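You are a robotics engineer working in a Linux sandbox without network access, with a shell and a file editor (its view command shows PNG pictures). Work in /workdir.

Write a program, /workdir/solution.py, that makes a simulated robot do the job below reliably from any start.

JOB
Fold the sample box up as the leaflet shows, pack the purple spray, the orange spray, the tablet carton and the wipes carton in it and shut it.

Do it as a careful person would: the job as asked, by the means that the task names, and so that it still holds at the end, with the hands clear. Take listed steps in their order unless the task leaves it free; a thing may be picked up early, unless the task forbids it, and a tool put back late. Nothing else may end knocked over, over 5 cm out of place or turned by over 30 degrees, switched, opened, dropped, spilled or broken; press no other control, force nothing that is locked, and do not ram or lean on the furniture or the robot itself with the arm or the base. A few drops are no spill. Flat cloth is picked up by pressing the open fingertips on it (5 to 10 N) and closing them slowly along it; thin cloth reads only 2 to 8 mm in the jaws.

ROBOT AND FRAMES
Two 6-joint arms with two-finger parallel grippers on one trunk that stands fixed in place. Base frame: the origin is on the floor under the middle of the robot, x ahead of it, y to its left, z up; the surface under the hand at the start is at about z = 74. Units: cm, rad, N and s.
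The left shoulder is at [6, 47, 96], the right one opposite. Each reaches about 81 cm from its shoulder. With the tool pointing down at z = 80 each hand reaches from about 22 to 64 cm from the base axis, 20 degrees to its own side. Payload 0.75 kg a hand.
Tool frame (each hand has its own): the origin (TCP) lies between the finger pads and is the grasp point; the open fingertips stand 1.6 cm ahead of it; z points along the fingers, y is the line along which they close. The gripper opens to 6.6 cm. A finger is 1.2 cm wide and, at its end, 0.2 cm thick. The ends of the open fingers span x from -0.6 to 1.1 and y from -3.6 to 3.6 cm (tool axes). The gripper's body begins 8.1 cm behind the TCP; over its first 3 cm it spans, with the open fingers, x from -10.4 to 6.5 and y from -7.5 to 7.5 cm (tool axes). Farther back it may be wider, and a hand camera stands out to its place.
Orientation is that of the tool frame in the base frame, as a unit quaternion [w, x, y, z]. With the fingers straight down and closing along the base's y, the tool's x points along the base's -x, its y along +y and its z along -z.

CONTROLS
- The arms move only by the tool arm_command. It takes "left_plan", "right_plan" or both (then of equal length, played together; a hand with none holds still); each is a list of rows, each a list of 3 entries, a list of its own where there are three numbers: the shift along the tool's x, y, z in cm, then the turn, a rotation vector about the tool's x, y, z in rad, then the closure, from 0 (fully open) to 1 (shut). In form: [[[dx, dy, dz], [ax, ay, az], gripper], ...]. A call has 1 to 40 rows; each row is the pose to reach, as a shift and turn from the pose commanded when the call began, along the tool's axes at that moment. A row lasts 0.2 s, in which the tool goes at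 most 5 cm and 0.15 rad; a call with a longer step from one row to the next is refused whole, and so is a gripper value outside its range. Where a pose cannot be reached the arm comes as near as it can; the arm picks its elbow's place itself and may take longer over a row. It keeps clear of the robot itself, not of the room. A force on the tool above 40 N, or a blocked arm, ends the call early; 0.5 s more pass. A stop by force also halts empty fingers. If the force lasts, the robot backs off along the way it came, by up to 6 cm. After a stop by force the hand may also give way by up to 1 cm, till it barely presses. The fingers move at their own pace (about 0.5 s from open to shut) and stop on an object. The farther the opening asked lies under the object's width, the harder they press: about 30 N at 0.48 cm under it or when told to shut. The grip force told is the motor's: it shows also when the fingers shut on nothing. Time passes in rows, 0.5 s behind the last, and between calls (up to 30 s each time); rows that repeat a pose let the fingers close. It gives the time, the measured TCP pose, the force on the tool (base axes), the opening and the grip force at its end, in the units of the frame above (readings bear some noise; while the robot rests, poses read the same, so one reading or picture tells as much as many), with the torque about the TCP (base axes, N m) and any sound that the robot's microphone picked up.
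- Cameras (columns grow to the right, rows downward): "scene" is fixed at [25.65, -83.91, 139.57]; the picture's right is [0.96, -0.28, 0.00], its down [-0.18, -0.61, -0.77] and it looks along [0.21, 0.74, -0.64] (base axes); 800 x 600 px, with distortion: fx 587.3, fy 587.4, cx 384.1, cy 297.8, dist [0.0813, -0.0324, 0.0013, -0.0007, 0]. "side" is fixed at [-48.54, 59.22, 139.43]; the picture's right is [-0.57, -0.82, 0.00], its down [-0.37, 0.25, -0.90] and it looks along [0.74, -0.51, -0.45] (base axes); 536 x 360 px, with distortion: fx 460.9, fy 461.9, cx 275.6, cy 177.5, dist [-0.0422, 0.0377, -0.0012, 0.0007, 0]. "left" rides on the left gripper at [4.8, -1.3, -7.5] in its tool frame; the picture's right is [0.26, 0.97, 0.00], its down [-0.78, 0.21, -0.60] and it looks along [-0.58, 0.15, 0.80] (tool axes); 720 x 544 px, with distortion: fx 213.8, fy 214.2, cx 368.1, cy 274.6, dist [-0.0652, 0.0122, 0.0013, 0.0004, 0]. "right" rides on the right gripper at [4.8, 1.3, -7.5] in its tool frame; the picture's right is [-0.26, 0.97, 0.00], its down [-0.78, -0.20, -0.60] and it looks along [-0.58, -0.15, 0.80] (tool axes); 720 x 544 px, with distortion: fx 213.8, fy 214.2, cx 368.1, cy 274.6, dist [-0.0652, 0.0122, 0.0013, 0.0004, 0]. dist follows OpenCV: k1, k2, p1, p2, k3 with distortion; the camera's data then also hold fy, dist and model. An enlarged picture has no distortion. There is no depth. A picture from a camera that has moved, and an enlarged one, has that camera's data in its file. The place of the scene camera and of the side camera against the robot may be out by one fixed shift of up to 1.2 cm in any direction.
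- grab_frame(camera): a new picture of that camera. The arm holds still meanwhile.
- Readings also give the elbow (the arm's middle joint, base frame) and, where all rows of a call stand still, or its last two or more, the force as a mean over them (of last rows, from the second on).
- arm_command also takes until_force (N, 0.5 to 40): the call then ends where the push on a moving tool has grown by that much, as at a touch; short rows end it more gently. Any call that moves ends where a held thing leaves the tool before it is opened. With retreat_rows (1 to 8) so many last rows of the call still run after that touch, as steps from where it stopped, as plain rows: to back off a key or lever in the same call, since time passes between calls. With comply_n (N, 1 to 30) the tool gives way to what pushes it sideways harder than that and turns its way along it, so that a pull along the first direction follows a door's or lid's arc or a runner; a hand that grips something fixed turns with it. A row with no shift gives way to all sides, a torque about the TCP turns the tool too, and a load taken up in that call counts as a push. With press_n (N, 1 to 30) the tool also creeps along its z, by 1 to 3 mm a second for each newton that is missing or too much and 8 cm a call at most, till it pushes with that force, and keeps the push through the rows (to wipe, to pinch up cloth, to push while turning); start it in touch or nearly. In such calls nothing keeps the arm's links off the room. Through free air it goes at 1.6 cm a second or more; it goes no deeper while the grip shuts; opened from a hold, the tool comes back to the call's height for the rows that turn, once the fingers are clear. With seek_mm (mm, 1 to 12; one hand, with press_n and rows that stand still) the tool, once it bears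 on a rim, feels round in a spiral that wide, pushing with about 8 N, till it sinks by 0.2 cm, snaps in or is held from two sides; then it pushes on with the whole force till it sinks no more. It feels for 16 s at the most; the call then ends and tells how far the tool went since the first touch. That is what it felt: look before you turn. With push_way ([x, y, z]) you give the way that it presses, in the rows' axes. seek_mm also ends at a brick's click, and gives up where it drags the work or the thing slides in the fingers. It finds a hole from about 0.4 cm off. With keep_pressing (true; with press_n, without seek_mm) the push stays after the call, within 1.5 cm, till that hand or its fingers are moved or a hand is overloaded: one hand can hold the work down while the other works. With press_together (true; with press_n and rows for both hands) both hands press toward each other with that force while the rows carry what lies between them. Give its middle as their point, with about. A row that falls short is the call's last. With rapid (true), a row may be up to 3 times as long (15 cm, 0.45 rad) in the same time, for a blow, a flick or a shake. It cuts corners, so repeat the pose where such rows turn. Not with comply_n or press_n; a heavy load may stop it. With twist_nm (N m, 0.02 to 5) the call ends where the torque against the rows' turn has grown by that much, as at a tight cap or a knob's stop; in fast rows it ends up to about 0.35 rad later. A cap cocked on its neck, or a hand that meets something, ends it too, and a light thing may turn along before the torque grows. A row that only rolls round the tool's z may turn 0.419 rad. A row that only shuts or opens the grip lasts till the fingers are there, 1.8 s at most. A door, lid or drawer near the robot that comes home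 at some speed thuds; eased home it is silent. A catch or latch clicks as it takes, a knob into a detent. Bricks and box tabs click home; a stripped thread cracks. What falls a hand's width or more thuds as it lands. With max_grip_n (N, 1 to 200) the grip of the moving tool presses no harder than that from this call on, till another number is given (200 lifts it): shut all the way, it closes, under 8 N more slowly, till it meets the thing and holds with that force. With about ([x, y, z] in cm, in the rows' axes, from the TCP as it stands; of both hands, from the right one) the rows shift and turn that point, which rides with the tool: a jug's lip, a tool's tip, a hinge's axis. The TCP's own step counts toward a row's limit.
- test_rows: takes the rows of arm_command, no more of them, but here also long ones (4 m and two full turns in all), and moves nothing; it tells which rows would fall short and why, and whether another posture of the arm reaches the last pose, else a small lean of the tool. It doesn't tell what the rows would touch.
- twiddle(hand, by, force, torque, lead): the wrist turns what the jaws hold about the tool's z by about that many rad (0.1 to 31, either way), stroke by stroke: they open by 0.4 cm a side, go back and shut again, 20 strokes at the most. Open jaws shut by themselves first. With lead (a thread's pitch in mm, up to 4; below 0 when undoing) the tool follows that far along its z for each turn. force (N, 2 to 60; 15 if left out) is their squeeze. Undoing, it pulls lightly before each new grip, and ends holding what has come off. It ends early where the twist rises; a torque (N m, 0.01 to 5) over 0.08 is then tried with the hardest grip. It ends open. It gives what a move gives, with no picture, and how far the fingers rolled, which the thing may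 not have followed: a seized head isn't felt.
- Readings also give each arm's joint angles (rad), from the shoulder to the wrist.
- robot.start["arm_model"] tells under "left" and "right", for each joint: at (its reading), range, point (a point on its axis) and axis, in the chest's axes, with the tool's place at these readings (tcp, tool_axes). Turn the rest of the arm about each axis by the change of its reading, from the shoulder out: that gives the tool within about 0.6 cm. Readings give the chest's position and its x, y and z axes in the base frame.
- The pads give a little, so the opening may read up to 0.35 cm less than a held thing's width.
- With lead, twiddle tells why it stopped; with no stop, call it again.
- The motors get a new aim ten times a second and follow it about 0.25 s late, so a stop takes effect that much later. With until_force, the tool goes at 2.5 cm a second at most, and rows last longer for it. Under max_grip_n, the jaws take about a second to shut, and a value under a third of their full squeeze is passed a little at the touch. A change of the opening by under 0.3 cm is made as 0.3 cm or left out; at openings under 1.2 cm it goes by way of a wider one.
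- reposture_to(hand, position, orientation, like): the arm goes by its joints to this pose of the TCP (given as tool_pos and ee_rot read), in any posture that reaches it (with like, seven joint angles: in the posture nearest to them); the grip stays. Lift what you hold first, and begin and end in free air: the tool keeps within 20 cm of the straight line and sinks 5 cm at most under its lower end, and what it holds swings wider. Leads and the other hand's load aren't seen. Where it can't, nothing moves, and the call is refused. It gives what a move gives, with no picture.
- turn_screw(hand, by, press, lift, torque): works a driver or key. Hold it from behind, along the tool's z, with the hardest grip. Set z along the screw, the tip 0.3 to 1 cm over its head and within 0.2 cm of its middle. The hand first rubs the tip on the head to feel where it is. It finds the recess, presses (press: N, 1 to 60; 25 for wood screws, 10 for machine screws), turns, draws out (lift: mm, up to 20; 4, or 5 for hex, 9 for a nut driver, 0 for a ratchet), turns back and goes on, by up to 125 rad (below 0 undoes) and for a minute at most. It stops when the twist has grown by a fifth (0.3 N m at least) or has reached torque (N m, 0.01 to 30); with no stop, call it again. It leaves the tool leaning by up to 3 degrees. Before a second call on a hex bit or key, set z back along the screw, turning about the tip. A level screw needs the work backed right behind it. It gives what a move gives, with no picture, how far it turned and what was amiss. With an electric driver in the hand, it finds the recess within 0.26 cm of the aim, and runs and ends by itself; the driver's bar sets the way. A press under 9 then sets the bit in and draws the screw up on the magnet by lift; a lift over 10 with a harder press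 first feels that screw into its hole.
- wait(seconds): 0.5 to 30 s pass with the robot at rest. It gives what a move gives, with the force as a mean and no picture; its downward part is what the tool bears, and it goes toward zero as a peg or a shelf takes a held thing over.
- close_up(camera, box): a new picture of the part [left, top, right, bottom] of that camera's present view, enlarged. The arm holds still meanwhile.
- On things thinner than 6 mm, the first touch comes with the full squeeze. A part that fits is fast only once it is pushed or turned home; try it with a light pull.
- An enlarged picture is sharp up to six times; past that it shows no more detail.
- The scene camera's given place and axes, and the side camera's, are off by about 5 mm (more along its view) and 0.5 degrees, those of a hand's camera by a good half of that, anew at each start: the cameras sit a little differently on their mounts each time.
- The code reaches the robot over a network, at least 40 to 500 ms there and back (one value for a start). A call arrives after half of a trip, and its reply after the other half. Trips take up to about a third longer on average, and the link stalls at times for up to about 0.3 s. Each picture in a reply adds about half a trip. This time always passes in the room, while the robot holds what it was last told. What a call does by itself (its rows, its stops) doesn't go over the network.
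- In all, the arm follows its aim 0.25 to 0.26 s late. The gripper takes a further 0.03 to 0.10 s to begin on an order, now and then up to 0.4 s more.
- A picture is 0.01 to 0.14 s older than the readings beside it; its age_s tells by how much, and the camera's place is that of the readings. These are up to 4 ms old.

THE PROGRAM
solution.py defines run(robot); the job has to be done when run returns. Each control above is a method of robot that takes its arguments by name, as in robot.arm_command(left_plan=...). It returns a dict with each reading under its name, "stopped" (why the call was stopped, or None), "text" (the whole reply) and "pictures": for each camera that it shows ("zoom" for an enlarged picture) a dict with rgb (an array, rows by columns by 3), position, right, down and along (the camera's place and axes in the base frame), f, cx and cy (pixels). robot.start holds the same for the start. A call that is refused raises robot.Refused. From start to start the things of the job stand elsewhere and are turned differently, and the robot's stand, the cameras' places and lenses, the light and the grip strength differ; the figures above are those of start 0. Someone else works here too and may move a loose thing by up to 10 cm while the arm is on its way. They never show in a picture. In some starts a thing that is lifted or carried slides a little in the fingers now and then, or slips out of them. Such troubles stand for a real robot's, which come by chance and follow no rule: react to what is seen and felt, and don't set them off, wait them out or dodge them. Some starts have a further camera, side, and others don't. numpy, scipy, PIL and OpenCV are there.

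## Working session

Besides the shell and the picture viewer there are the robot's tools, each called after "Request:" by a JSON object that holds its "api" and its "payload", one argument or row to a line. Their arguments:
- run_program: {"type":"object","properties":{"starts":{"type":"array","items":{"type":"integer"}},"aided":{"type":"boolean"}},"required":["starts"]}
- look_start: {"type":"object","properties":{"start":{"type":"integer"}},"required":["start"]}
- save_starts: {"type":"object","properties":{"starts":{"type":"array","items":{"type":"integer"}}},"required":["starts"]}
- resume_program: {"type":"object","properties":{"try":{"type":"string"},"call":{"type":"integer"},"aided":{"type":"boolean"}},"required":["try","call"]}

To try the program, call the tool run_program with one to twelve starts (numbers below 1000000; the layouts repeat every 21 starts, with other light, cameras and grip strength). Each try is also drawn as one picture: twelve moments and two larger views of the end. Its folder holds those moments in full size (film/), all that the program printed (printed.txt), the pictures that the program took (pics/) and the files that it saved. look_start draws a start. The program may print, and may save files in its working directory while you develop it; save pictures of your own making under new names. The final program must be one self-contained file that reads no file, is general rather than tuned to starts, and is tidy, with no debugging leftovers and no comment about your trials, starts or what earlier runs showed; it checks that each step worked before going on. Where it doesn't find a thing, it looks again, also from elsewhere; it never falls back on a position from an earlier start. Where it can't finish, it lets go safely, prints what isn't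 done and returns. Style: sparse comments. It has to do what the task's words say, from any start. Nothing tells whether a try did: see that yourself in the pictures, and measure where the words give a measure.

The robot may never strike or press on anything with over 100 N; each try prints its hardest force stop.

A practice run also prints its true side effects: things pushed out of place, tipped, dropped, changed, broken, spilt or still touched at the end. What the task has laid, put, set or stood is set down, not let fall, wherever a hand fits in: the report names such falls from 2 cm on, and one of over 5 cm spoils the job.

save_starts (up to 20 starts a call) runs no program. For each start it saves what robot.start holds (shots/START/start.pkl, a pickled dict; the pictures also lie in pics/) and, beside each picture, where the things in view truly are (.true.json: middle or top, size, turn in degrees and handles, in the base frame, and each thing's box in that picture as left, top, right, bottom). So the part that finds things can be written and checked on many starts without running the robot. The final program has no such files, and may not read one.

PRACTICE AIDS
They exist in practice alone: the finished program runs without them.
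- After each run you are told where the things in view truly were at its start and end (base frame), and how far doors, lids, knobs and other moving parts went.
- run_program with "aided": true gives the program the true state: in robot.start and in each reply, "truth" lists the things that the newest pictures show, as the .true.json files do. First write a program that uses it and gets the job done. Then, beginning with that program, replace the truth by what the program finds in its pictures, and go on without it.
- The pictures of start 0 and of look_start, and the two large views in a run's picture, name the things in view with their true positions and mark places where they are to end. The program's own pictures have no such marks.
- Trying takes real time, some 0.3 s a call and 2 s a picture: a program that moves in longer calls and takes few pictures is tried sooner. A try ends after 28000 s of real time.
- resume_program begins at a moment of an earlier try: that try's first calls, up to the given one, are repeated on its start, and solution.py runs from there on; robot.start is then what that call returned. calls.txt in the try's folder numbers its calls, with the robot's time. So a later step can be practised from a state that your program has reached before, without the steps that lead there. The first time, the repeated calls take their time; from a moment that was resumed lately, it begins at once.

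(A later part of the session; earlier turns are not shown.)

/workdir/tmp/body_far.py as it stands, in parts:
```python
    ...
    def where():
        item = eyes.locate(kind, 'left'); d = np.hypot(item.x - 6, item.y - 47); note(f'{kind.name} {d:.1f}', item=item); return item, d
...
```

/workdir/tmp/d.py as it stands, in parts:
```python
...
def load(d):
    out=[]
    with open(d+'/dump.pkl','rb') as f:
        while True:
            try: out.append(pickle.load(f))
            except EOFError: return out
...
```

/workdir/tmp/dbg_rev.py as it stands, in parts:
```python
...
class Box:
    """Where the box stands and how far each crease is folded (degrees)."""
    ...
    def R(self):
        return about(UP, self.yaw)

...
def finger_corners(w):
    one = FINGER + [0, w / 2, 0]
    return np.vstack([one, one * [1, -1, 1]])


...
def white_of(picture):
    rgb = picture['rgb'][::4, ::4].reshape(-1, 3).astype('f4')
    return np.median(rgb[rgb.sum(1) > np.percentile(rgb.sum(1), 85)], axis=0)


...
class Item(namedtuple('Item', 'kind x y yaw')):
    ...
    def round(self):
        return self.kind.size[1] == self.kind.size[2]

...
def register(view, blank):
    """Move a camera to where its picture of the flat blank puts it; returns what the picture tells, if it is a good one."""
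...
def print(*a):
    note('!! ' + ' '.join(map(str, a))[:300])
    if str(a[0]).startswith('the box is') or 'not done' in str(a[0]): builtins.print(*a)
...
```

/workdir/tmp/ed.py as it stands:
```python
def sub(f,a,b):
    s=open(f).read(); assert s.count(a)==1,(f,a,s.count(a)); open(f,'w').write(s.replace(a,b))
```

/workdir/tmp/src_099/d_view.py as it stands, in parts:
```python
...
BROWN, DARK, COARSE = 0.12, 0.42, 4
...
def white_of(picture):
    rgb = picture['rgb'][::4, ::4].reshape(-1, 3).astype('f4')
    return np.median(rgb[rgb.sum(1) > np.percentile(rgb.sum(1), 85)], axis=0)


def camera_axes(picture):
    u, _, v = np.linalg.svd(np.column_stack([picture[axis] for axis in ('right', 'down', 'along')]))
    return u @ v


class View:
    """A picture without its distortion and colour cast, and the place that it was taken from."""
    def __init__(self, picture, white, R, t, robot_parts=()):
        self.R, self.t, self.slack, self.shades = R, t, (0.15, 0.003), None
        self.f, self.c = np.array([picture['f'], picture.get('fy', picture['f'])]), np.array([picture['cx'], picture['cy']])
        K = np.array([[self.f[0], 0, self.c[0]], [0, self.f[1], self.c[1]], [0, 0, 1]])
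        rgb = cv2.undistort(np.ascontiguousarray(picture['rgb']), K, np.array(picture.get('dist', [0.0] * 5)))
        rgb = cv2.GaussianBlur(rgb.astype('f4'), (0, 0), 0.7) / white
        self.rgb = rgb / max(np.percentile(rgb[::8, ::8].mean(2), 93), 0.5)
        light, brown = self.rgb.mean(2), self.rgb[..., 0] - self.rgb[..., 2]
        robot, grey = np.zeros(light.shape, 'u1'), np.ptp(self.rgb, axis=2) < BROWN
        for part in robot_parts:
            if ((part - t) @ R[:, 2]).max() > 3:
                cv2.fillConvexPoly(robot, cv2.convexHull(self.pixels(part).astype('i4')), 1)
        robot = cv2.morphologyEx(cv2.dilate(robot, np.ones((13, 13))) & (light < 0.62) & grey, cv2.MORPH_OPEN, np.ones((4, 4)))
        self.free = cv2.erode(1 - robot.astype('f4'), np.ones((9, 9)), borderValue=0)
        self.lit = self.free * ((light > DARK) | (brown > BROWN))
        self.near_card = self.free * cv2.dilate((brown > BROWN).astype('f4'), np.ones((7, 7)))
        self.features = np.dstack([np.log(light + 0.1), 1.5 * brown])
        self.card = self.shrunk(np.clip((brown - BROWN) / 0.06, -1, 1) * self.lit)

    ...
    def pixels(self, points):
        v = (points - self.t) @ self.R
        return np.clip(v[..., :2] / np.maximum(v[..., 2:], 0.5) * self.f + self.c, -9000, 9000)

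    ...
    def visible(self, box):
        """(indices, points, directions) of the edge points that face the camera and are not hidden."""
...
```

```bash
cd /workdir; ls -d runs/*start64* runs/*start158*; cat src/e_goods.py; grep -n "white\|\.rgb\|BROWN\|DARK" src/*.py | grep -v "^src/d_view\|^src/e_goods"
```

```text
runs/104_start64
runs/125_start158
# ---------------------------------------------------------------- the goods

Kind = namedtuple('Kind', 'name colour size grasp squeeze')
KINDS = [Kind('purple spray', 'purple', (11.6, 3.1, 3.1), -2.2, 18), Kind('orange spray', 'orange', (11.6, 3.1, 3.1), -2.2, 18),
         Kind('tablet carton', 'green', (6.0, 4.0, 2.2), 0.0, 8), Kind('wipes carton', 'blue', (6.0, 4.5, 2.0), 0.0, 8)]
# log(red / green) and log(blue / green)
PALETTE = {'white': (0, 0), 'card': (0.18, -0.22), 'wall': (-0.17, 0.08), 'teal': (-0.6, 0.04), 'yellow': (0.04, -0.4),
           'orange': (0.4, -0.48), 'purple': (0.1, 0.28), 'green': (-0.36, -0.2), 'blue': (-0.34, 0.34), 'salmon': (0.21, -0.1)}
SHADE = {name: index + 1 for index, name in enumerate(PALETTE)}
BLURRED = [('blue', 'wall'), ('green', 'wall'), ('green', 'teal'), ('orange', 'yellow'), ('yellow', 'orange'), ('white', 'wall'),
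           ('salmon', 'card'), ('salmon', 'white')]
WORTH = np.pad([[(1.5 if drawn == seen else 0 if (drawn, seen) in BLURRED else -0.6) * (0.4 if drawn == 'white' else 1)
                 for seen in PALETTE] for drawn in PALETTE], (1, 0))


def rod(start, end, radius, count=2):
    return np.array([(x, radius * cosd(a), 1.55 + radius * sind(a)) for x in np.linspace(start, end, count) for a in range(0, 360, 30)])


@functools.cache
def parts_of(kind):
    """(corners, shade) of the convex parts that show; x runs along the thing from its middle, z up from its underside."""
    length, width, height = kind.size
    if width == height:
        cuts, shades = (-5.7, -3.8, -3.55, -1.5, -0.6, 0.35), ('yellow', kind.colour, 'white', kind.colour, 'yellow')
        return [(rod(a, b, 1.3 if shade == 'yellow' else 1.5), SHADE[shade]) for a, b, shade in zip(cuts, cuts[1:], shades)] + [
            (rod(1.2, 5.4, 0.8), SHADE['purple' if kind.colour == 'purple' else 'salmon'])]
    return [(block((-length / 2, length / 2), (-width / 2, width / 2), (0, height)), SHADE[kind.colour]),
            (block((-2.5, 2.5), (-0.35 * width, 0.35 * width), (height,)), SHADE['white'])]


@functools.cache
def cloud_of(kind):
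    length, width, height = kind.size
    if width == height:
        return np.vstack([rod(-5.8, 0.6, 1.55, 10), rod(1.2, 5.8, 1.05, 7)])
    return block(np.linspace(-length, length, 11) / 2, np.linspace(-width, width, 8) / 2, (0, height / 2, height))


class Item(namedtuple('Item', 'kind x y yaw')):
    """One of the goods where it lies: on the table, the rest or the box's floor, which are all within 3 mm of BASE."""
    BASE = TABLE + CARD

    @property
    def round(self):
        return self.kind.size[1] == self.kind.size[2]

    @property
    def origin(self):
        return np.array([self.x, self.y, self.BASE])

    def world(self, points):
        return np.asarray(points) @ about(UP, self.yaw).T + self.origin

    def points(self):
        return self.world(cloud_of(self.kind))

    def ground(self):
        """The item and, under a spray, its part of the rest."""
        return np.vstack([self.points(), self.world(block(range(-6, 7), (-3.3, -2, 2, 3.3)[:4 * self.round], (0.3,)).reshape(-1, 3))])

    def meets(self, item, margin):
        outlines = [((a.x, a.y), np.add(a.kind.size[:2], margin).tolist(), a.yaw) for a in (self, item)]
        return cv2.rotatedRectangleIntersection(*outlines)[0] > 0

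    def grasp(self, grip, wider, roll=0):
        """The pose that takes it with that grip, rolled about its middle."""
        middle = UP * self.kind.size[2] / 2
        pose = standing(np.array([grip.along, 0, 0.85]), about(EY, grip.lean) @ DOWN, min(grip.width + wider, OPEN))
        R = about(UP, self.yaw + grip.spin) @ about(EX, roll)
        return Pose(self.world(middle + EX * self.kind.grasp) + R @ (pose.p - middle), R @ pose.R, pose.w)


def shades_of(view):
    """For each pixel the nearest colour of the palette; 0 where it is dark or hidden."""
    if view.shades is None:
        red, green, blue = np.moveaxis(np.log(view.rgb + 0.1), 2, 0)
        nearest = np.argmin([(red - green - a) ** 2 + (blue - green - b) ** 2 for a, b in PALETTE.values()], axis=0) + 1
        nearest[(nearest == SHADE['salmon']) & (view.rgb[..., 0] < 0.7)] = SHADE['card']
        view.shades = (nearest * (view.free > 0.5) * (view.rgb.max(2) > np.where(nearest > SHADE['teal'], 0.22, DARK))).astype('u1')
    return view.shades


def likeness(view, item):
    """The areas (cm2) of the item that the picture bears out less those that it belies, and both together."""
    shades, depth = shades_of(view), (item.origin - view.t) @ view.R[:, 2]
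    parts = sorted(((item.world(corners), shade) for corners, shade in parts_of(item.kind)),
                   key=lambda part: -np.linalg.norm(part[0].mean(0) - view.t))
    outlines = [view.pixels(corners) for corners, _ in parts]
    (left, top), (right, bottom) = np.clip([np.vstack(outlines).min(0), np.vstack(outlines).max(0) + 2], 0, shades.shape[::-1]).astype(int)
    if depth < 6 or left == right or top == bottom:
        return np.zeros(2)
    drawn = np.zeros((bottom - top, right - left), 'u1')
    for outline, (_, shade) in zip(outlines, parts):
        cv2.fillConvexPoly(drawn, cv2.convexHull(((outline - [left, top]) * 16).astype('i4')), shade, shift=4)
    worth = WORTH[drawn, shades[top:bottom, left:right]]
    return np.array([worth.sum(), np.abs(worth).sum()]) * (depth / view.f[0]) ** 2 * depth / np.linalg.norm(item.origin - view.t)


def spot(views, kind):
    """The thing of that kind where the pictures show it, or None."""
    def score(place):
        return sum(max(likeness(view, Item(kind, *place))[0], -2) for view in views)

    seeds = []
    for view in views:
        _, _, stats, middles = cv2.connectedComponentsWithStats((shades_of(view) == SHADE[kind.colour]).astype('u1'))
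        for index in 1 + np.argsort(-stats[1:, cv2.CC_STAT_AREA])[:6]:
            ray = view.R @ [*(middles[index] - view.c) / view.f, 1]
            x, y, _ = view.t + ray * (TABLE + 2 - view.t[2]) / min(ray[2], -0.01)
            if stats[index, cv2.CC_STAT_AREA] > 8 and 12 < x < 90 and abs(y) < 50:
                seeds.append((x, y))
    if not seeds:
        return None
    behind = 1.0 if kind.grasp else 0.0
    found = [climb(score, max(((x + behind * cosd(yaw), y + behind * sind(yaw), yaw) for x, y in seeds), key=score),
                   np.diag([1.0, 1.0, 12]), 2) for yaw in range(0, 360, 30)]
    item = Item(kind, *climb(score, max(found, key=lambda entry: entry[1])[0], np.diag([0.2, 0.2, 3]), 2)[0])
    return item if any(good > 6 and good > 0.5 * both for good, both in (likeness(view, item) for view in views)) else None


src/h_eyes.py:84:    grey = view.free * (view.rgb[..., 0] - view.rgb[..., 2] < BROWN)
src/h_eyes.py:85:    return np.array([view.sample(image, view.pixels(STRIP)) for image in (grey, grey * (view.rgb.mean(2) > 0.5))])
src/h_eyes.py:102:        self.white = {camera: white_of(picture) for camera, picture in self.lens.items()}
src/h_eyes.py:127:            return View(picture, self.white[camera], *self.fixed[camera], self.robot_parts(camera))
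src/h_eyes.py:132:        return View(picture, self.white[camera], *self.camera(camera, arm.q), self.robot_parts(camera))
```

```bash
cd /workdir; cat > tmp/expo2.py <<'E'
from PIL import Image
import numpy as np, glob, os, re
out=[]
for d in sorted(glob.glob('shots/*'),key=lambda s:int(s.split('/')[1])):
    n=int(d.split('/')[1])
    if n<1000: continue
    row=[]
    for c in ('left','right','scene','side'):
        f=f'{d}/pics/000_{c}.png'
        if not os.path.exists(f): row.append((0,0)); continue
        a=np.asarray(Image.open(f).convert('RGB')).reshape(-1,3).astype(float)
        w=np.median(a[a.sum(1)>=np.percentile(a.sum(1),85)],axis=0)
        row.append((w.mean(),(a.min(1)>245).mean()))
    odd=any(w>212 or 0<w<115 for w,s in row)
    if odd: print(n,'L',n%21,[(int(w),round(s,2)) for w,s in row])
    out.append(n)
print(len(out))
E
python3 tmp/expo2.py; grep -n "register" runs/104_start64/log.txt | head -40; ls runs/104_start64/pics | wc -l;  grep -n "register" runs/125_start158/log.txt | head -30
```

```text
1061 L 11 [(215, np.float64(0.01)), (172, np.float64(0.0)), (172, np.float64(0.0)), (151, np.float64(0.0))]
20
2:   1    0    register 864 0.97
3:   5    6    register 840 0.93
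4:   6    6    register 1135 1.00
5:  10   14    register 1054 0.99
6:  14   20    register 1105 1.00
7:  18   26    register 886 0.99
8:  22   32    register 992 1.00
9:  26   37    register 654 0.99
10:  30   44    register 551 0.99
11:  34   51    register 877 1.00
12:  38   57    register 926 0.97
13:  42   62    register 948 0.99
14:  46   69    register 1025 1.00
15:  50   74    register 959 0.99
16:  54   80    register 849 1.00
17:  61   93    register 924 0.99
18:  65  100    register 627 1.00
19:  69  105    register 1029 1.00
20:  73  111    register 1065 0.99
21:  77  119    register 1266 0.99
22:  81  124    register 1505 1.00
23:  87  138    register 1159 0.99
24:  91  144    register 1153 1.00
25:  95  150    register 1038 1.00
26:  99  156    register 1089 1.00
27: 103  163    register 1336 0.99
28: 107  169    register 1791 1.00
29: 108  169    register 1696 1.00
658
2:   1    0    register 738 0.95
3:   5    5    register 503 0.87
4:   6    5    register 749 0.99
5:  10   11    register 776 0.96
6:  14   16    register 810 1.00
7:  18   20    register 1036 1.00
8:  22   25    register 837 1.00
9:  26   29    register 511 0.99
10:  30   33    register 552 1.00
11:  34   40    register 1289 1.00
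12:  38   43    register 439 0.99
13:  42   48    register 670 1.00
14:  46   51    register 994 0.98
15:  50   54    register 941 1.00
16:  54   60    register 1148 1.00
17:  63   75    register 1371 1.00
18:  67   80    register 1079 0.99
19:  71   84    register 879 1.00
20:  75   90    register 972 0.99
21:  79   94    register 331 1.00
22:  85  104    register 825 1.00
23:  89  108    register 894 1.00
24:  95  117    register 1017 1.00
25:  99  121    register 761 1.00
26: 103  125    register 1035 1.00
27: 107  130    register 874 0.99
28: 111  137    register 2638 1.00
29: 112  137    register 1584 1.00
```

Request:
{"api": "save_starts", "payload": {
  "starts": [2000,2001,2002,2003,2004,2005,2006,2007,2008,2009,2010,2011,2012,2013,2014,2015,2016,2017,2018,2019]
}}

```text
shots/2000: start.pkl, pics/000_scene.true.json, pics/000_right.true.json, pics/000_left.true.json, pics/000_side.true.json
shots/2001: start.pkl, pics/000_scene.true.json, pics/000_right.true.json, pics/000_left.true.json, pics/000_side.true.json
shots/2002: start.pkl, pics/000_scene.true.json, pics/000_right.true.json, pics/000_left.true.json, pics/000_side.true.json
shots/2003: start.pkl, pics/000_scene.true.json, pics/000_right.true.json, pics/000_left.true.json, pics/000_side.true.json
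shots/2004: start.pkl, pics/000_scene.true.json, pics/000_right.true.json, pics/000_left.true.json, pics/000_side.true.json
shots/2005: start.pkl, pics/000_scene.true.json, pics/000_right.true.json, pics/000_left.true.json, pics/000_side.true.json
shots/2006: start.pkl, pics/000_scene.true.json, pics/000_right.true.json, pics/000_left.true.json, pics/000_side.true.json
shots/2007: start.pkl, pics/000_scene.true.json, pics/000_right.true.json, pics/000_left.true.json, pics/000_side.true.json
shots/2008: start.pkl, pics/000_scene.true.json, pics/000_right.true.json, pics/000_left.true.json, pics/000_side.true.json
shots/2009: start.pkl, pics/000_scene.true.json, pics/000_right.true.json, pics/000_left.true.json, pics/000_side.true.json
shots/2010: start.pkl, pics/000_scene.true.json, pics/000_right.true.json, pics/000_left.true.json, pics/000_side.true.json
shots/2011: start.pkl, pics/000_scene.true.json, pics/000_right.true.json, pics/000_left.true.json, pics/000_side.true.json
shots/2012: start.pkl, pics/000_scene.true.json, pics/000_right.true.json, pics/000_left.true.json, pics/000_side.true.json
shots/2013: start.pkl, pics/000_scene.true.json, pics/000_right.true.json, pics/000_left.true.json, pics/000_side.true.json
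shots/2014: start.pkl, pics/000_scene.true.json, pics/000_right.true.json, pics/000_left.true.json, pics/000_side.true.json
shots/2015: start.pkl, pics/000_scene.true.json, pics/000_right.true.json, pics/000_left.true.json, pics/000_side.true.json
shots/2016: start.pkl, pics/000_scene.true.json, pics/000_right.true.json, pics/000_left.true.json, pics/000_side.true.json
shots/2017: start.pkl, pics/000_scene.true.json, pics/000_right.true.json, pics/000_left.true.json, pics/000_side.true.json
shots/2018: start.pkl, pics/000_scene.true.json, pics/000_right.true.json, pics/000_left.true.json, pics/000_side.true.json
shots/2019: start.pkl, pics/000_scene.true.json, pics/000_right.true.json, pics/000_left.true.json, pics/000_side.true.json
```

Request:
{"api": "save_starts", "payload": {
  "starts": [2020,2021,2022,2023,2024,2025,2026,2027,2028,2029,2030,2031,2032,2033,2034,2035,2036,2037,2038,2039]
}}

```text
shots/2020: start.pkl, pics/000_scene.true.json, pics/000_right.true.json, pics/000_left.true.json, pics/000_side.true.json
shots/2021: start.pkl, pics/000_scene.true.json, pics/000_right.true.json, pics/000_left.true.json, pics/000_side.true.json
shots/2022: start.pkl, pics/000_scene.true.json, pics/000_right.true.json, pics/000_left.true.json, pics/000_side.true.json
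shots/2023: start.pkl, pics/000_scene.true.json, pics/000_right.true.json, pics/000_left.true.json, pics/000_side.true.json
shots/2024: start.pkl, pics/000_scene.true.json, pics/000_right.true.json, pics/000_left.true.json, pics/000_side.true.json
shots/2025: start.pkl, pics/000_scene.true.json, pics/000_right.true.json, pics/000_left.true.json, pics/000_side.true.json
shots/2026: start.pkl, pics/000_scene.true.json, pics/000_right.true.json, pics/000_left.true.json, pics/000_side.true.json
shots/2027: start.pkl, pics/000_scene.true.json, pics/000_right.true.json, pics/000_left.true.json, pics/000_side.true.json
shots/2028: start.pkl, pics/000_scene.true.json, pics/000_right.true.json, pics/000_left.true.json, pics/000_side.true.json
shots/2029: start.pkl, pics/000_scene.true.json, pics/000_right.true.json, pics/000_left.true.json, pics/000_side.true.json
shots/2030: start.pkl, pics/000_scene.true.json, pics/000_right.true.json, pics/000_left.true.json, pics/000_side.true.json
shots/2031: start.pkl, pics/000_scene.true.json, pics/000_right.true.json, pics/000_left.true.json, pics/000_side.true.json
shots/2032: start.pkl, pics/000_scene.true.json, pics/000_right.true.json, pics/000_left.true.json, pics/000_side.true.json
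shots/2033: start.pkl, pics/000_scene.true.json, pics/000_right.true.json, pics/000_left.true.json, pics/000_side.true.json
shots/2034: start.pkl, pics/000_scene.true.json, pics/000_right.true.json, pics/000_left.true.json, pics/000_side.true.json
shots/2035: start.pkl, pics/000_scene.true.json, pics/000_right.true.json, pics/000_left.true.json, pics/000_side.true.json
shots/2036: start.pkl, pics/000_scene.true.json, pics/000_right.true.json, pics/000_left.true.json, pics/000_side.true.json
shots/2037: start.pkl, pics/000_scene.true.json, pics/000_right.true.json, pics/000_left.true.json, pics/000_side.true.json
shots/2038: start.pkl, pics/000_scene.true.json, pics/000_right.true.json, pics/000_left.true.json, pics/000_side.true.json
shots/2039: start.pkl, pics/000_scene.true.json, pics/000_right.true.json, pics/000_left.true.json, pics/000_side.true.json
```

Request:
{"api": "save_starts", "payload": {
  "starts": [2040,2041,2042,2043,2044,2045,2046,2047,2048,2049,2050,2051,2052,2053,2054,2055,2056,2057,2058,2059]
}}

```text
shots/2040: start.pkl, pics/000_scene.true.json, pics/000_right.true.json, pics/000_left.true.json, pics/000_side.true.json
shots/2041: start.pkl, pics/000_scene.true.json, pics/000_right.true.json, pics/000_left.true.json, pics/000_side.true.json
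shots/2042: start.pkl, pics/000_scene.true.json, pics/000_right.true.json, pics/000_left.true.json, pics/000_side.true.json
shots/2043: start.pkl, pics/000_scene.true.json, pics/000_right.true.json, pics/000_left.true.json, pics/000_side.true.json
shots/2044: start.pkl, pics/000_scene.true.json, pics/000_right.true.json, pics/000_left.true.json, pics/000_side.true.json
shots/2045: start.pkl, pics/000_scene.true.json, pics/000_right.true.json, pics/000_left.true.json, pics/000_side.true.json
shots/2046: start.pkl, pics/000_scene.true.json, pics/000_right.true.json, pics/000_left.true.json, pics/000_side.true.json
shots/2047: start.pkl, pics/000_scene.true.json, pics/000_right.true.json, pics/000_left.true.json, pics/000_side.true.json
shots/2048: start.pkl, pics/000_scene.true.json, pics/000_right.true.json, pics/000_left.true.json, pics/000_side.true.json
shots/2049: start.pkl, pics/000_scene.true.json, pics/000_right.true.json, pics/000_left.true.json, pics/000_side.true.json
shots/2050: start.pkl, pics/000_scene.true.json, pics/000_right.true.json, pics/000_left.true.json, pics/000_side.true.json
shots/2051: start.pkl, pics/000_scene.true.json, pics/000_right.true.json, pics/000_left.true.json, pics/000_side.true.json
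shots/2052: start.pkl, pics/000_scene.true.json, pics/000_right.true.json, pics/000_left.true.json, pics/000_side.true.json
shots/2053: start.pkl, pics/000_scene.true.json, pics/000_right.true.json, pics/000_left.true.json, pics/000_side.true.json
shots/2054: start.pkl, pics/000_scene.true.json, pics/000_right.true.json, pics/000_left.true.json, pics/000_side.true.json
shots/2055: start.pkl, pics/000_scene.true.json, pics/000_right.true.json, pics/000_left.true.json, pics/000_side.true.json
shots/2056: start.pkl, pics/000_scene.true.json, pics/000_right.true.json, pics/000_left.true.json, pics/000_side.true.json
shots/2057: start.pkl, pics/000_scene.true.json, pics/000_right.true.json, pics/000_left.true.json, pics/000_side.true.json
shots/2058: start.pkl, pics/000_scene.true.json, pics/000_right.true.json, pics/000_left.true.json, pics/000_side.true.json
shots/2059: start.pkl, pics/000_scene.true.json, pics/000_right.true.json, pics/000_left.true.json, pics/000_side.true.json
```

Request:
{"api": "save_starts", "payload": {
  "starts": [2060,2061,2062,2063,2064,2065,2066,2067,2068,2069,2070,2071,2072,2073,2074,2075,2076,2077,2078,2079]
}}

```text
shots/2060: start.pkl, pics/000_scene.true.json, pics/000_right.true.json, pics/000_left.true.json, pics/000_side.true.json
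shots/2061: start.pkl, pics/000_scene.true.json, pics/000_right.true.json, pics/000_left.true.json, pics/000_side.true.json
shots/2062: start.pkl, pics/000_scene.true.json, pics/000_right.true.json, pics/000_left.true.json, pics/000_side.true.json
shots/2063: start.pkl, pics/000_scene.true.json, pics/000_right.true.json, pics/000_left.true.json, pics/000_side.true.json
shots/2064: start.pkl, pics/000_scene.true.json, pics/000_right.true.json, pics/000_left.true.json, pics/000_side.true.json
shots/2065: start.pkl, pics/000_scene.true.json, pics/000_right.true.json, pics/000_left.true.json, pics/000_side.true.json
shots/2066: start.pkl, pics/000_scene.true.json, pics/000_right.true.json, pics/000_left.true.json, pics/000_side.true.json
shots/2067: start.pkl, pics/000_scene.true.json, pics/000_right.true.json, pics/000_left.true.json, pics/000_side.true.json
shots/2068: start.pkl, pics/000_scene.true.json, pics/000_right.true.json, pics/000_left.true.json, pics/000_side.true.json
shots/2069: start.pkl, pics/000_scene.true.json, pics/000_right.true.json, pics/000_left.true.json, pics/000_side.true.json
shots/2070: start.pkl, pics/000_scene.true.json, pics/000_right.true.json, pics/000_left.true.json, pics/000_side.true.json
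shots/2071: start.pkl, pics/000_scene.true.json, pics/000_right.true.json, pics/000_left.true.json, pics/000_side.true.json
shots/2072: start.pkl, pics/000_scene.true.json, pics/000_right.true.json, pics/000_left.true.json, pics/000_side.true.json
shots/2073: start.pkl, pics/000_scene.true.json, pics/000_right.true.json, pics/000_left.true.json, pics/000_side.true.json
shots/2074: start.pkl, pics/000_scene.true.json, pics/000_right.true.json, pics/000_left.true.json, pics/000_side.true.json
shots/2075: start.pkl, pics/000_scene.true.json, pics/000_right.true.json, pics/000_left.true.json, pics/000_side.true.json
shots/2076: start.pkl, pics/000_scene.true.json, pics/000_right.true.json, pics/000_left.true.json, pics/000_side.true.json
shots/2077: start.pkl, pics/000_scene.true.json, pics/000_right.true.json, pics/000_left.true.json, pics/000_side.true.json
shots/2078: start.pkl, pics/000_scene.true.json, pics/000_right.true.json, pics/000_left.true.json, pics/000_side.true.json
shots/2079: start.pkl, pics/000_scene.true.json, pics/000_right.true.json, pics/000_left.true.json, pics/000_side.true.json
```

```bash
cd /workdir; python3 tmp/expo2.py; cat lib.sh; cat tmp/t103.py | head -40
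```

```text
1061 L 11 [(215, np.float64(0.01)), (172, np.float64(0.0)), (172, np.float64(0.0)), (151, np.float64(0.0))]
2001 L 6 [(171, np.float64(0.0)), (212, np.float64(0.0)), (145, np.float64(0.0)), (178, np.float64(0.0))]
2005 L 10 [(218, np.float64(0.01)), (181, np.float64(0.0)), (173, np.float64(0.0)), (174, np.float64(0.0))]
2013 L 18 [(172, np.float64(0.0)), (216, np.float64(0.02)), (172, np.float64(0.0)), (181, np.float64(0.0))]
2019 L 3 [(180, np.float64(0.0)), (213, np.float64(0.0)), (162, np.float64(0.0)), (172, np.float64(0.0))]
2023 L 7 [(163, np.float64(0.0)), (211, np.float64(0.0)), (219, np.float64(0.02)), (160, np.float64(0.0))]
2068 L 10 [(175, np.float64(0.0)), (213, np.float64(0.01)), (164, np.float64(0.0)), (140, np.float64(0.0))]
2073 L 15 [(227, np.float64(0.02)), (151, np.float64(0.0)), (181, np.float64(0.0)), (167, np.float64(0.0))]
100
#!/bin/bash
cd /workdir; cat src/[a-z]_*.py exp/truth_eyes.py > tmp/lib.py; echo "def note(*a,**k): pass" >> tmp/lib.py
from tmp.d import *
import tmp.lib as L, pickle, time
S=[e for e in load('runs/122_start103') if e['what']=='survey'][0]
looks=[e for e in load('runs/122_start103') if e['what']=='look']
start=pickle.load(open('shots/19/start.pkl','rb'))
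class R: pass
robot=R(); robot.start=start
plan=L.Planner(L.Body(robot))
for h in L.HANDS: plan.body.arm[h].calibrate(S['errors'][h])
g=looks[-1]['guess']; plan.box=L.Box(*g); plan.home=L.Box(S['home']['x'],S['home']['y'],S['home']['yaw'],{}) if 0 else L.Box(S['home']['x'],S['home']['y'],S['home']['yaw'],S['home']['angles'])
plan.table_edge=S['edge']; print(g)
eyes=R(); eyes.plan,eyes.body,eyes.rest=plan,plan.body,{}
P=L.Packer(eyes); K=L.KINDS
plan.packed={K[0]:(np.array([-1.49,-5.55,0.3]),-179),K[1]:(np.array([-1.92,-1.57,.3]),-2),K[2]:(np.array([3.69,4.0,.3]),1)}
if __name__=='__main__':
    slots=P.slots(K[3]); print(len(slots)); around=P.surroundings(K[3])
    for c,i in slots: 
        out=[]
        for spin in (0,90):
          for lean in (0,12,-12,24,-24):
            grip=L.Grip(spin,lean,0,K[3].size[spin%180==0])
            pose=plan.box.local_pose(i.grasp(grip,L.WIDER)); gap=L.hand_gap(pose,around)
            o=P.priced(c,[i.grasp(grip,L.WIDER)],around,args=i)
            rk=plan.ranked('left',o,[plan.box],0)
            out.append(f'{gap:.2f}'+('' if not o else 'R' if not rk else 'C' if not plan.clears_box(o[0]) else '+'))
        print(round(c,2),plan.box.local(i.origin),round(i.yaw-plan.box.yaw),*out)
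    eyes.watch_goods=lambda:None
    def drag(place): print('drag', place.x, place.y, place.yaw); plan.box=L.Box(place.x,place.y,place.yaw,plan.box.angles)
    P.drag=drag
    t=time.time(); P.place_box(K[3]); print(time.time()-t)
    print(P.placing('left',L.Grip(0,0,0,4.5),P.slots(K[3]),P.surroundings(K[3]))[0])
```

```bash
cd /workdir; ./lib.sh; cat > tmp/burnt.py <<'E'
import tmp.lib as L, json, numpy as np, cv2, glob, sys
from PIL import Image
d='runs/127_start195/pics/'
def pic(n):
    p=json.load(open(d+n+'.json')); p['rgb']=np.asarray(Image.open(d+n+'.png').convert('RGB')); return p
names=sorted(f.split('/')[-1][:-4] for f in glob.glob(d+'*left.png'))
print(L.white_of(pic('000_left')))
for r in ('runs/104_start64/pics/000_right.png',):
    print(L.white_of({'rgb':np.asarray(Image.open(r).convert('RGB'))}))
W=np.zeros((4*408,4*540,3),'u1')
for i,n in enumerate(names[:16]):
    a=cv2.GaussianBlur(pic(n)['rgb'].astype('f4'),(0,0),0.7)
    s=np.clip(255-(255-a)*6,0,255).astype('u1')
    W[(i//4)*408:(i//4+1)*408,(i%4)*540:(i%4+1)*540]=cv2.resize(s,(540,408),interpolation=cv2.INTER_AREA)
Image.fromarray(W).save('tmp/m.png')
a=pic('052_left')['rgb'][20:60,20:100].reshape(-1,3); print(a.mean(0),a.std(0))
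E
PYTHONPATH=$PYTHONPATH:. python3 tmp/burnt.py
```

```text
[nan nan nan]
[255. 254. 247.]
[254.19 254.17 254.15] [1.22 1.22 1.26]
numpy/_core/fromnumeric.py:3860: RuntimeWarning: Mean of empty slice.
  return _methods._mean(a, axis=axis, dtype=dtype,
numpy/_core/_methods.py:136: RuntimeWarning: invalid value encountered in divide
  ret = um.true_divide(
```

View /workdir/tmp/m.png

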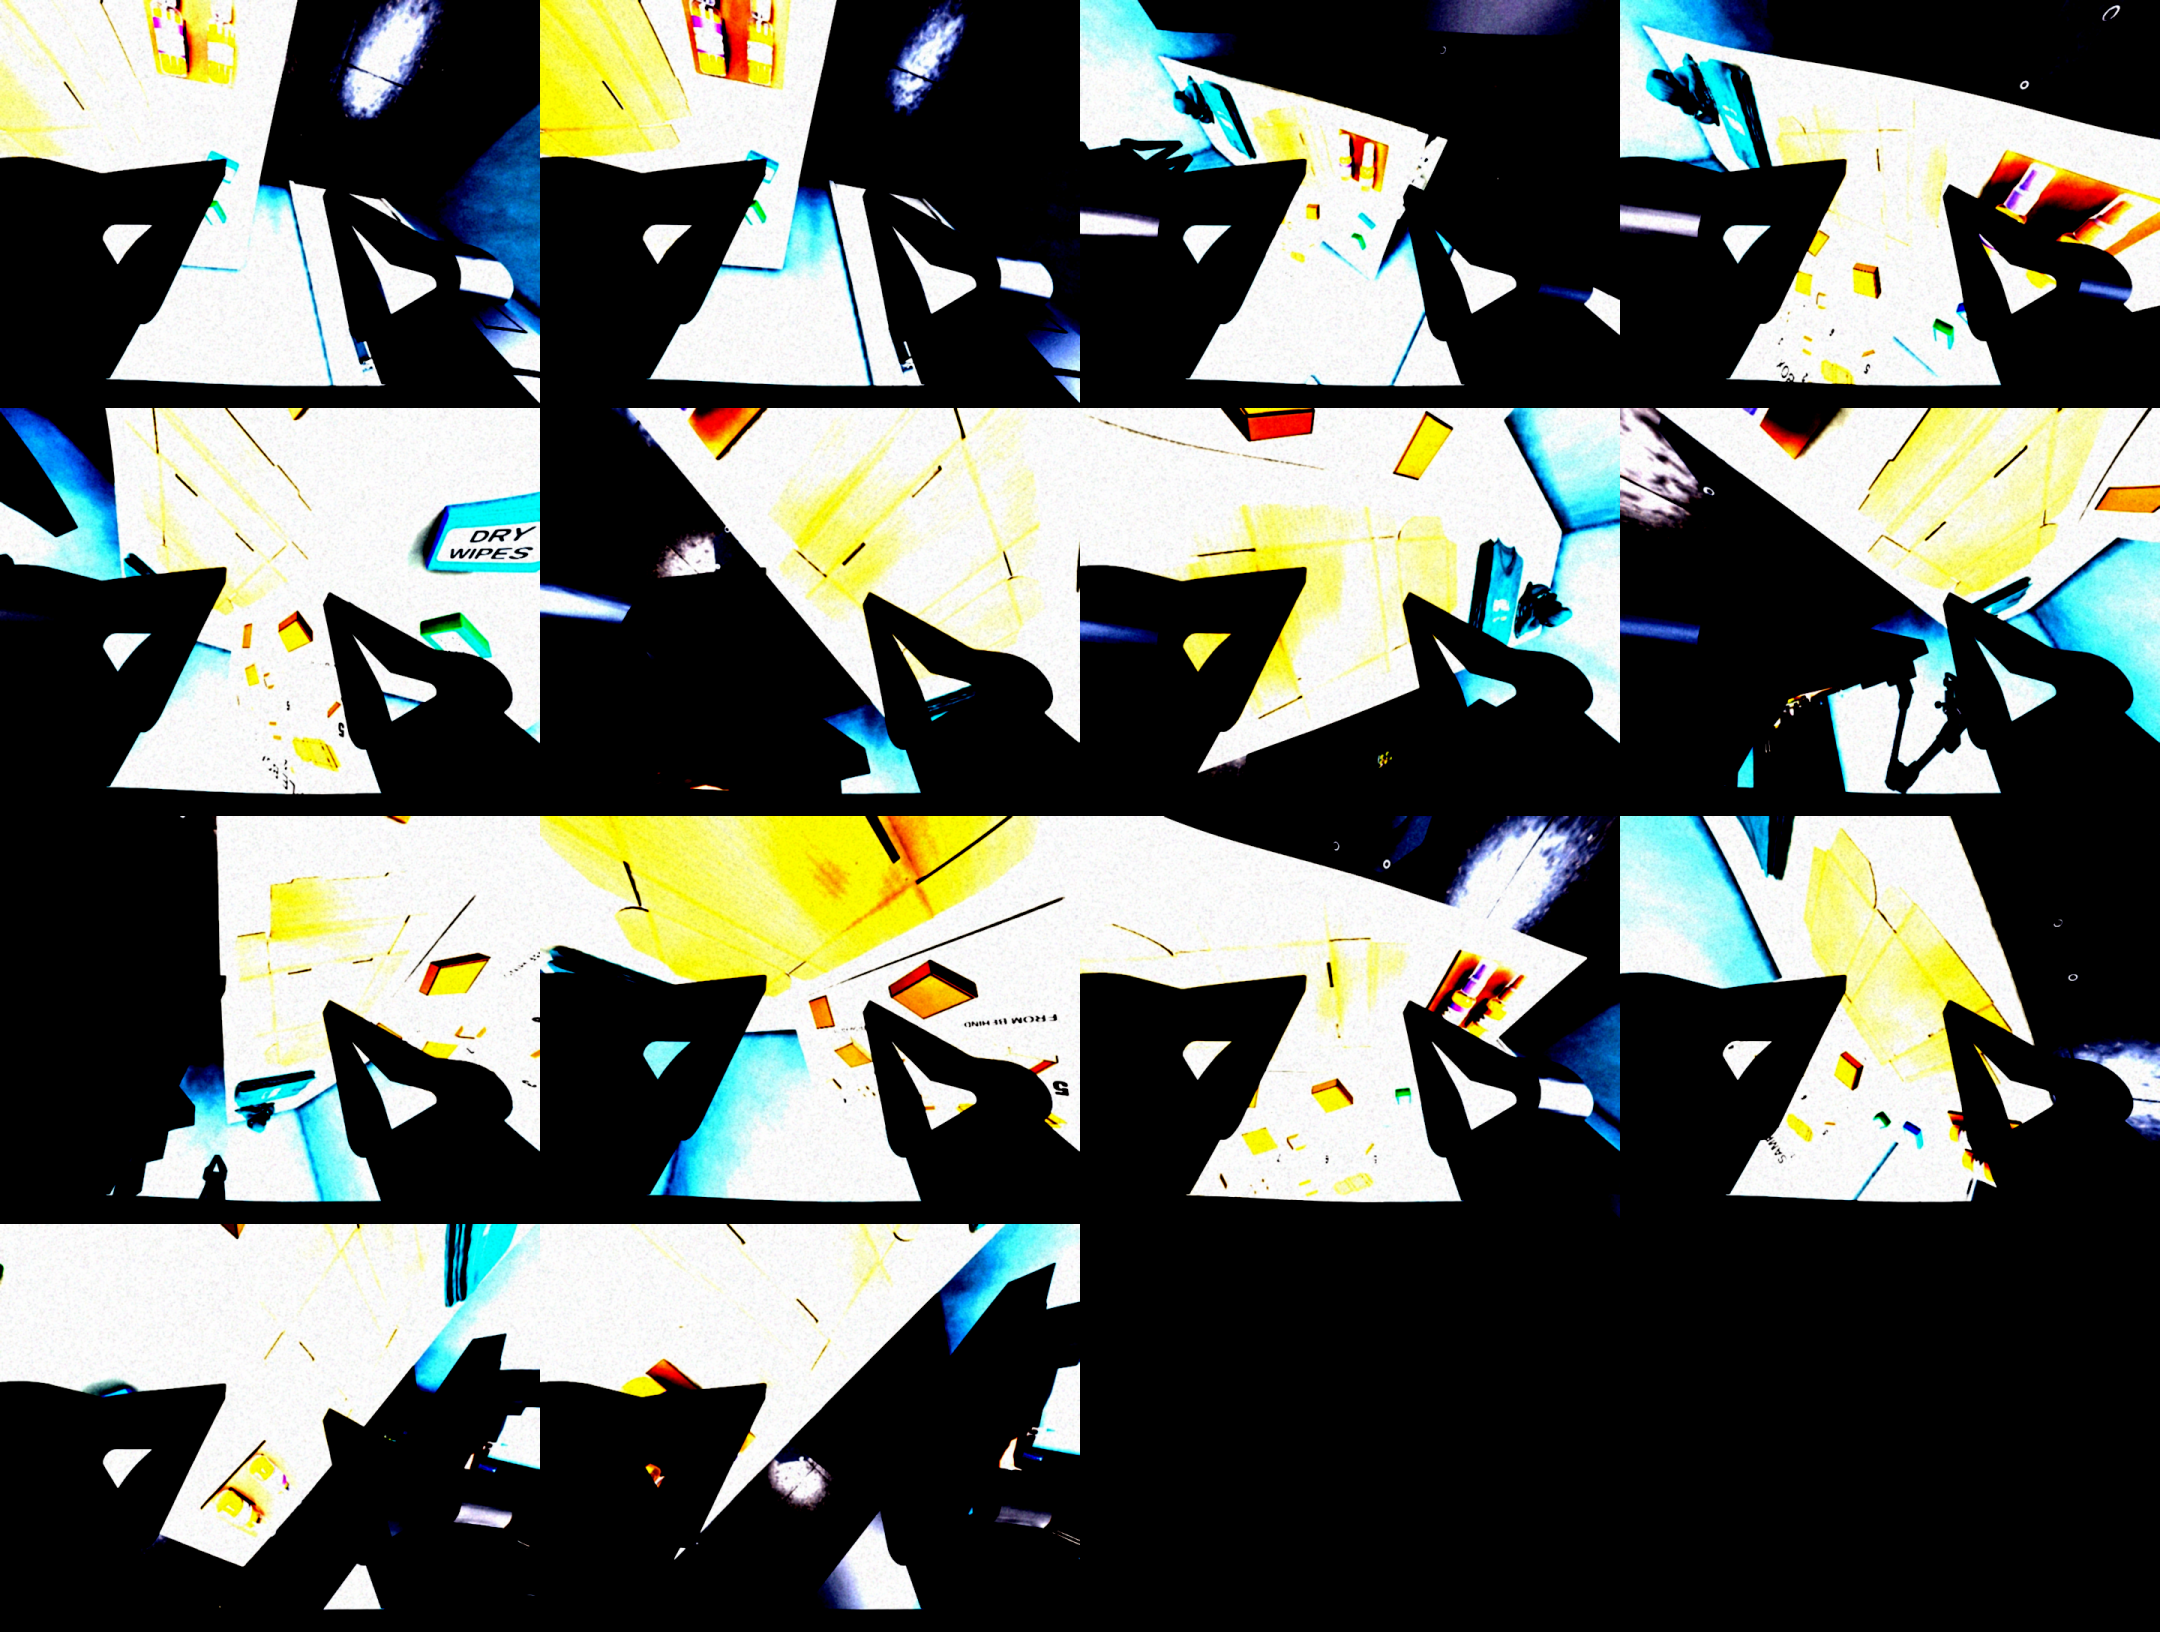

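```bash
cd /workdir; cp -r src tmp/src_before_burnt; PYTHONPATH=tmp python3 - <<'E'
from ed import sub
sub('src/d_view.py',"rgb[rgb.sum(1) > np.percentile","rgb[rgb.sum(1) >= np.percentile")
sub('src/d_view.py',"""        light, brown = self.rgb.mean(2), self.rgb[..., 0] - self.rgb[..., 2]
""","""        light, brown, burnt = self.rgb.mean(2), self.rgb[..., 0] - self.rgb[..., 2], False
        if white.min() == 255:
            # In a burnt-out picture the card shows only as a faint lack of blue, if at all.
            brown = np.where(self.rgb[..., 0] > 0.97, np.tanh(40 * brown) * 0.4, brown)
            burnt = cv2.dilate(brown, np.ones((9, 9))) < BROWN
""")
sub('src/d_view.py',"self.lit = self.free * ((light > DARK) | (brown > BROWN))","self.lit = self.free * ((light > DARK) | (brown > BROWN)) * np.logical_not(burnt)")
E
./lib.sh; cat > tmp/burnt.py <<'E'
import tmp.lib as L, json, numpy as np, cv2, glob, sys, copy
from PIL import Image
d='runs/127_start195/pics/'
def pic(n):
    p=json.load(open(d+n+'.json')); p['rgb']=np.asarray(Image.open(d+n+'.png').convert('RGB')); return p
names=sorted(f.split('/')[-1][:-4] for f in glob.glob(d+'*left.png'))
white=L.white_of(pic('000_left')); print(white)
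box=L.Box(47.9,-7.4,15)
W=np.zeros((4*408,4*540,3),'u1')
import builtins
L.note=lambda s:print(s,end=' ')
fing=[L.finger_corners(6.6)]
for i,n in enumerate(names[:16]):
    p=pic(n); R=L.camera_axes(p); t=np.array(p['position'])
    M=np.array([[0.26,0.97,0],[-0.78,0.21,-0.6],[-0.58,0.15,0.8]]).T
    T=R@M.T; P=t-T@[4.8,-1.3,-7.5]
    v=L.View(p,white,R,t,[q@T.T+P for q in np.split(L.finger_corners(6.6),2)])
    k=L.register(v,box)
    print(n,k is not None,np.round(v.t-t,2),np.round(np.degrees(cv2.Rodrigues(R.T@v.R)[0][:,0]),1), None if k is None else np.round(np.sqrt(np.diag(np.linalg.inv(k+np.eye(6)*1e-3)))[:3],2))
    s=np.clip(255-(1-v.rgb)*255*6,0,255).astype('u1').copy()
    w,pts,_=v.visible(box)
    for x,y in v.pixels(pts): cv2.circle(s,(int(round(x)),int(round(y))),1,(0,0,255) if k is not None else (255,0,0),-1)
    W[(i//4)*408:(i//4+1)*408,(i%4)*540:(i%4+1)*540]=cv2.resize(s,(540,408),interpolation=cv2.INTER_AREA)
Image.fromarray(W).save('tmp/m.png')
E
PYTHONPATH=$PYTHONPATH:. python3 tmp/burnt.py
```

```text
[255. 255. 255.]
   register 461 0.77 000_left False [ 0.02  1.41 -0.69] [-0.5 -0.1  0.8] None
   register 558 0.98 001_left True [ 1.53  1.59 -0.37] [-0.4 -1.3  2.6] [0.91 1.75 1.52]
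   register 486 0.82 006_left False [-0.92  0.14 -0.04] [0.8 2.4 4.4] None
   register 798 0.80 017_left False [-1.05 -0.65  0.01] [-1.6  0.6  4.9] None
   register 918 0.79 021_left False [-2.07  3.74 -2.46] [-0.5  1.3  0.3] None
   register 927 0.82 027_left False [-0.26 -0.71  0.41] [3.4 1.  3.5] None
   register 1050 0.84 032_left False [-1.01 -1.61  0.68] [ 2.  -2.6  3.9] None
   register 902 0.97 037_left True [-0.41 -0.56  0.17] [ 2.8 -3.   2.4] [0.12 0.07 0.11]
   register 1138 0.94 042_left True [-0.22 -0.78  0.5 ] [-0.4 -0.4  4.8] [0.08 0.06 0.16]
   register 909 1.00 047_left True [-0.66 -1.38 -0.08] [-1.1 -1.2  4.4] [0.11 0.11 0.08]
   register 763 0.79 052_left False [ 2.05 -1.31  1.58] [2.2 2.3 4.3] None
   register 1328 0.97 057_left True [-1.08 -1.29  0.22] [ 0.2 -3.3  2.8] [0.05 0.15 0.12]
   register 638 0.55 062_left False [ 1.05 -1.24  1.56] [-0.4 -1.   0. ] None
   register 365 0.48 066_left False [-3.12  2.09  2.41] [-1.3  2.7 -0.3] None
```

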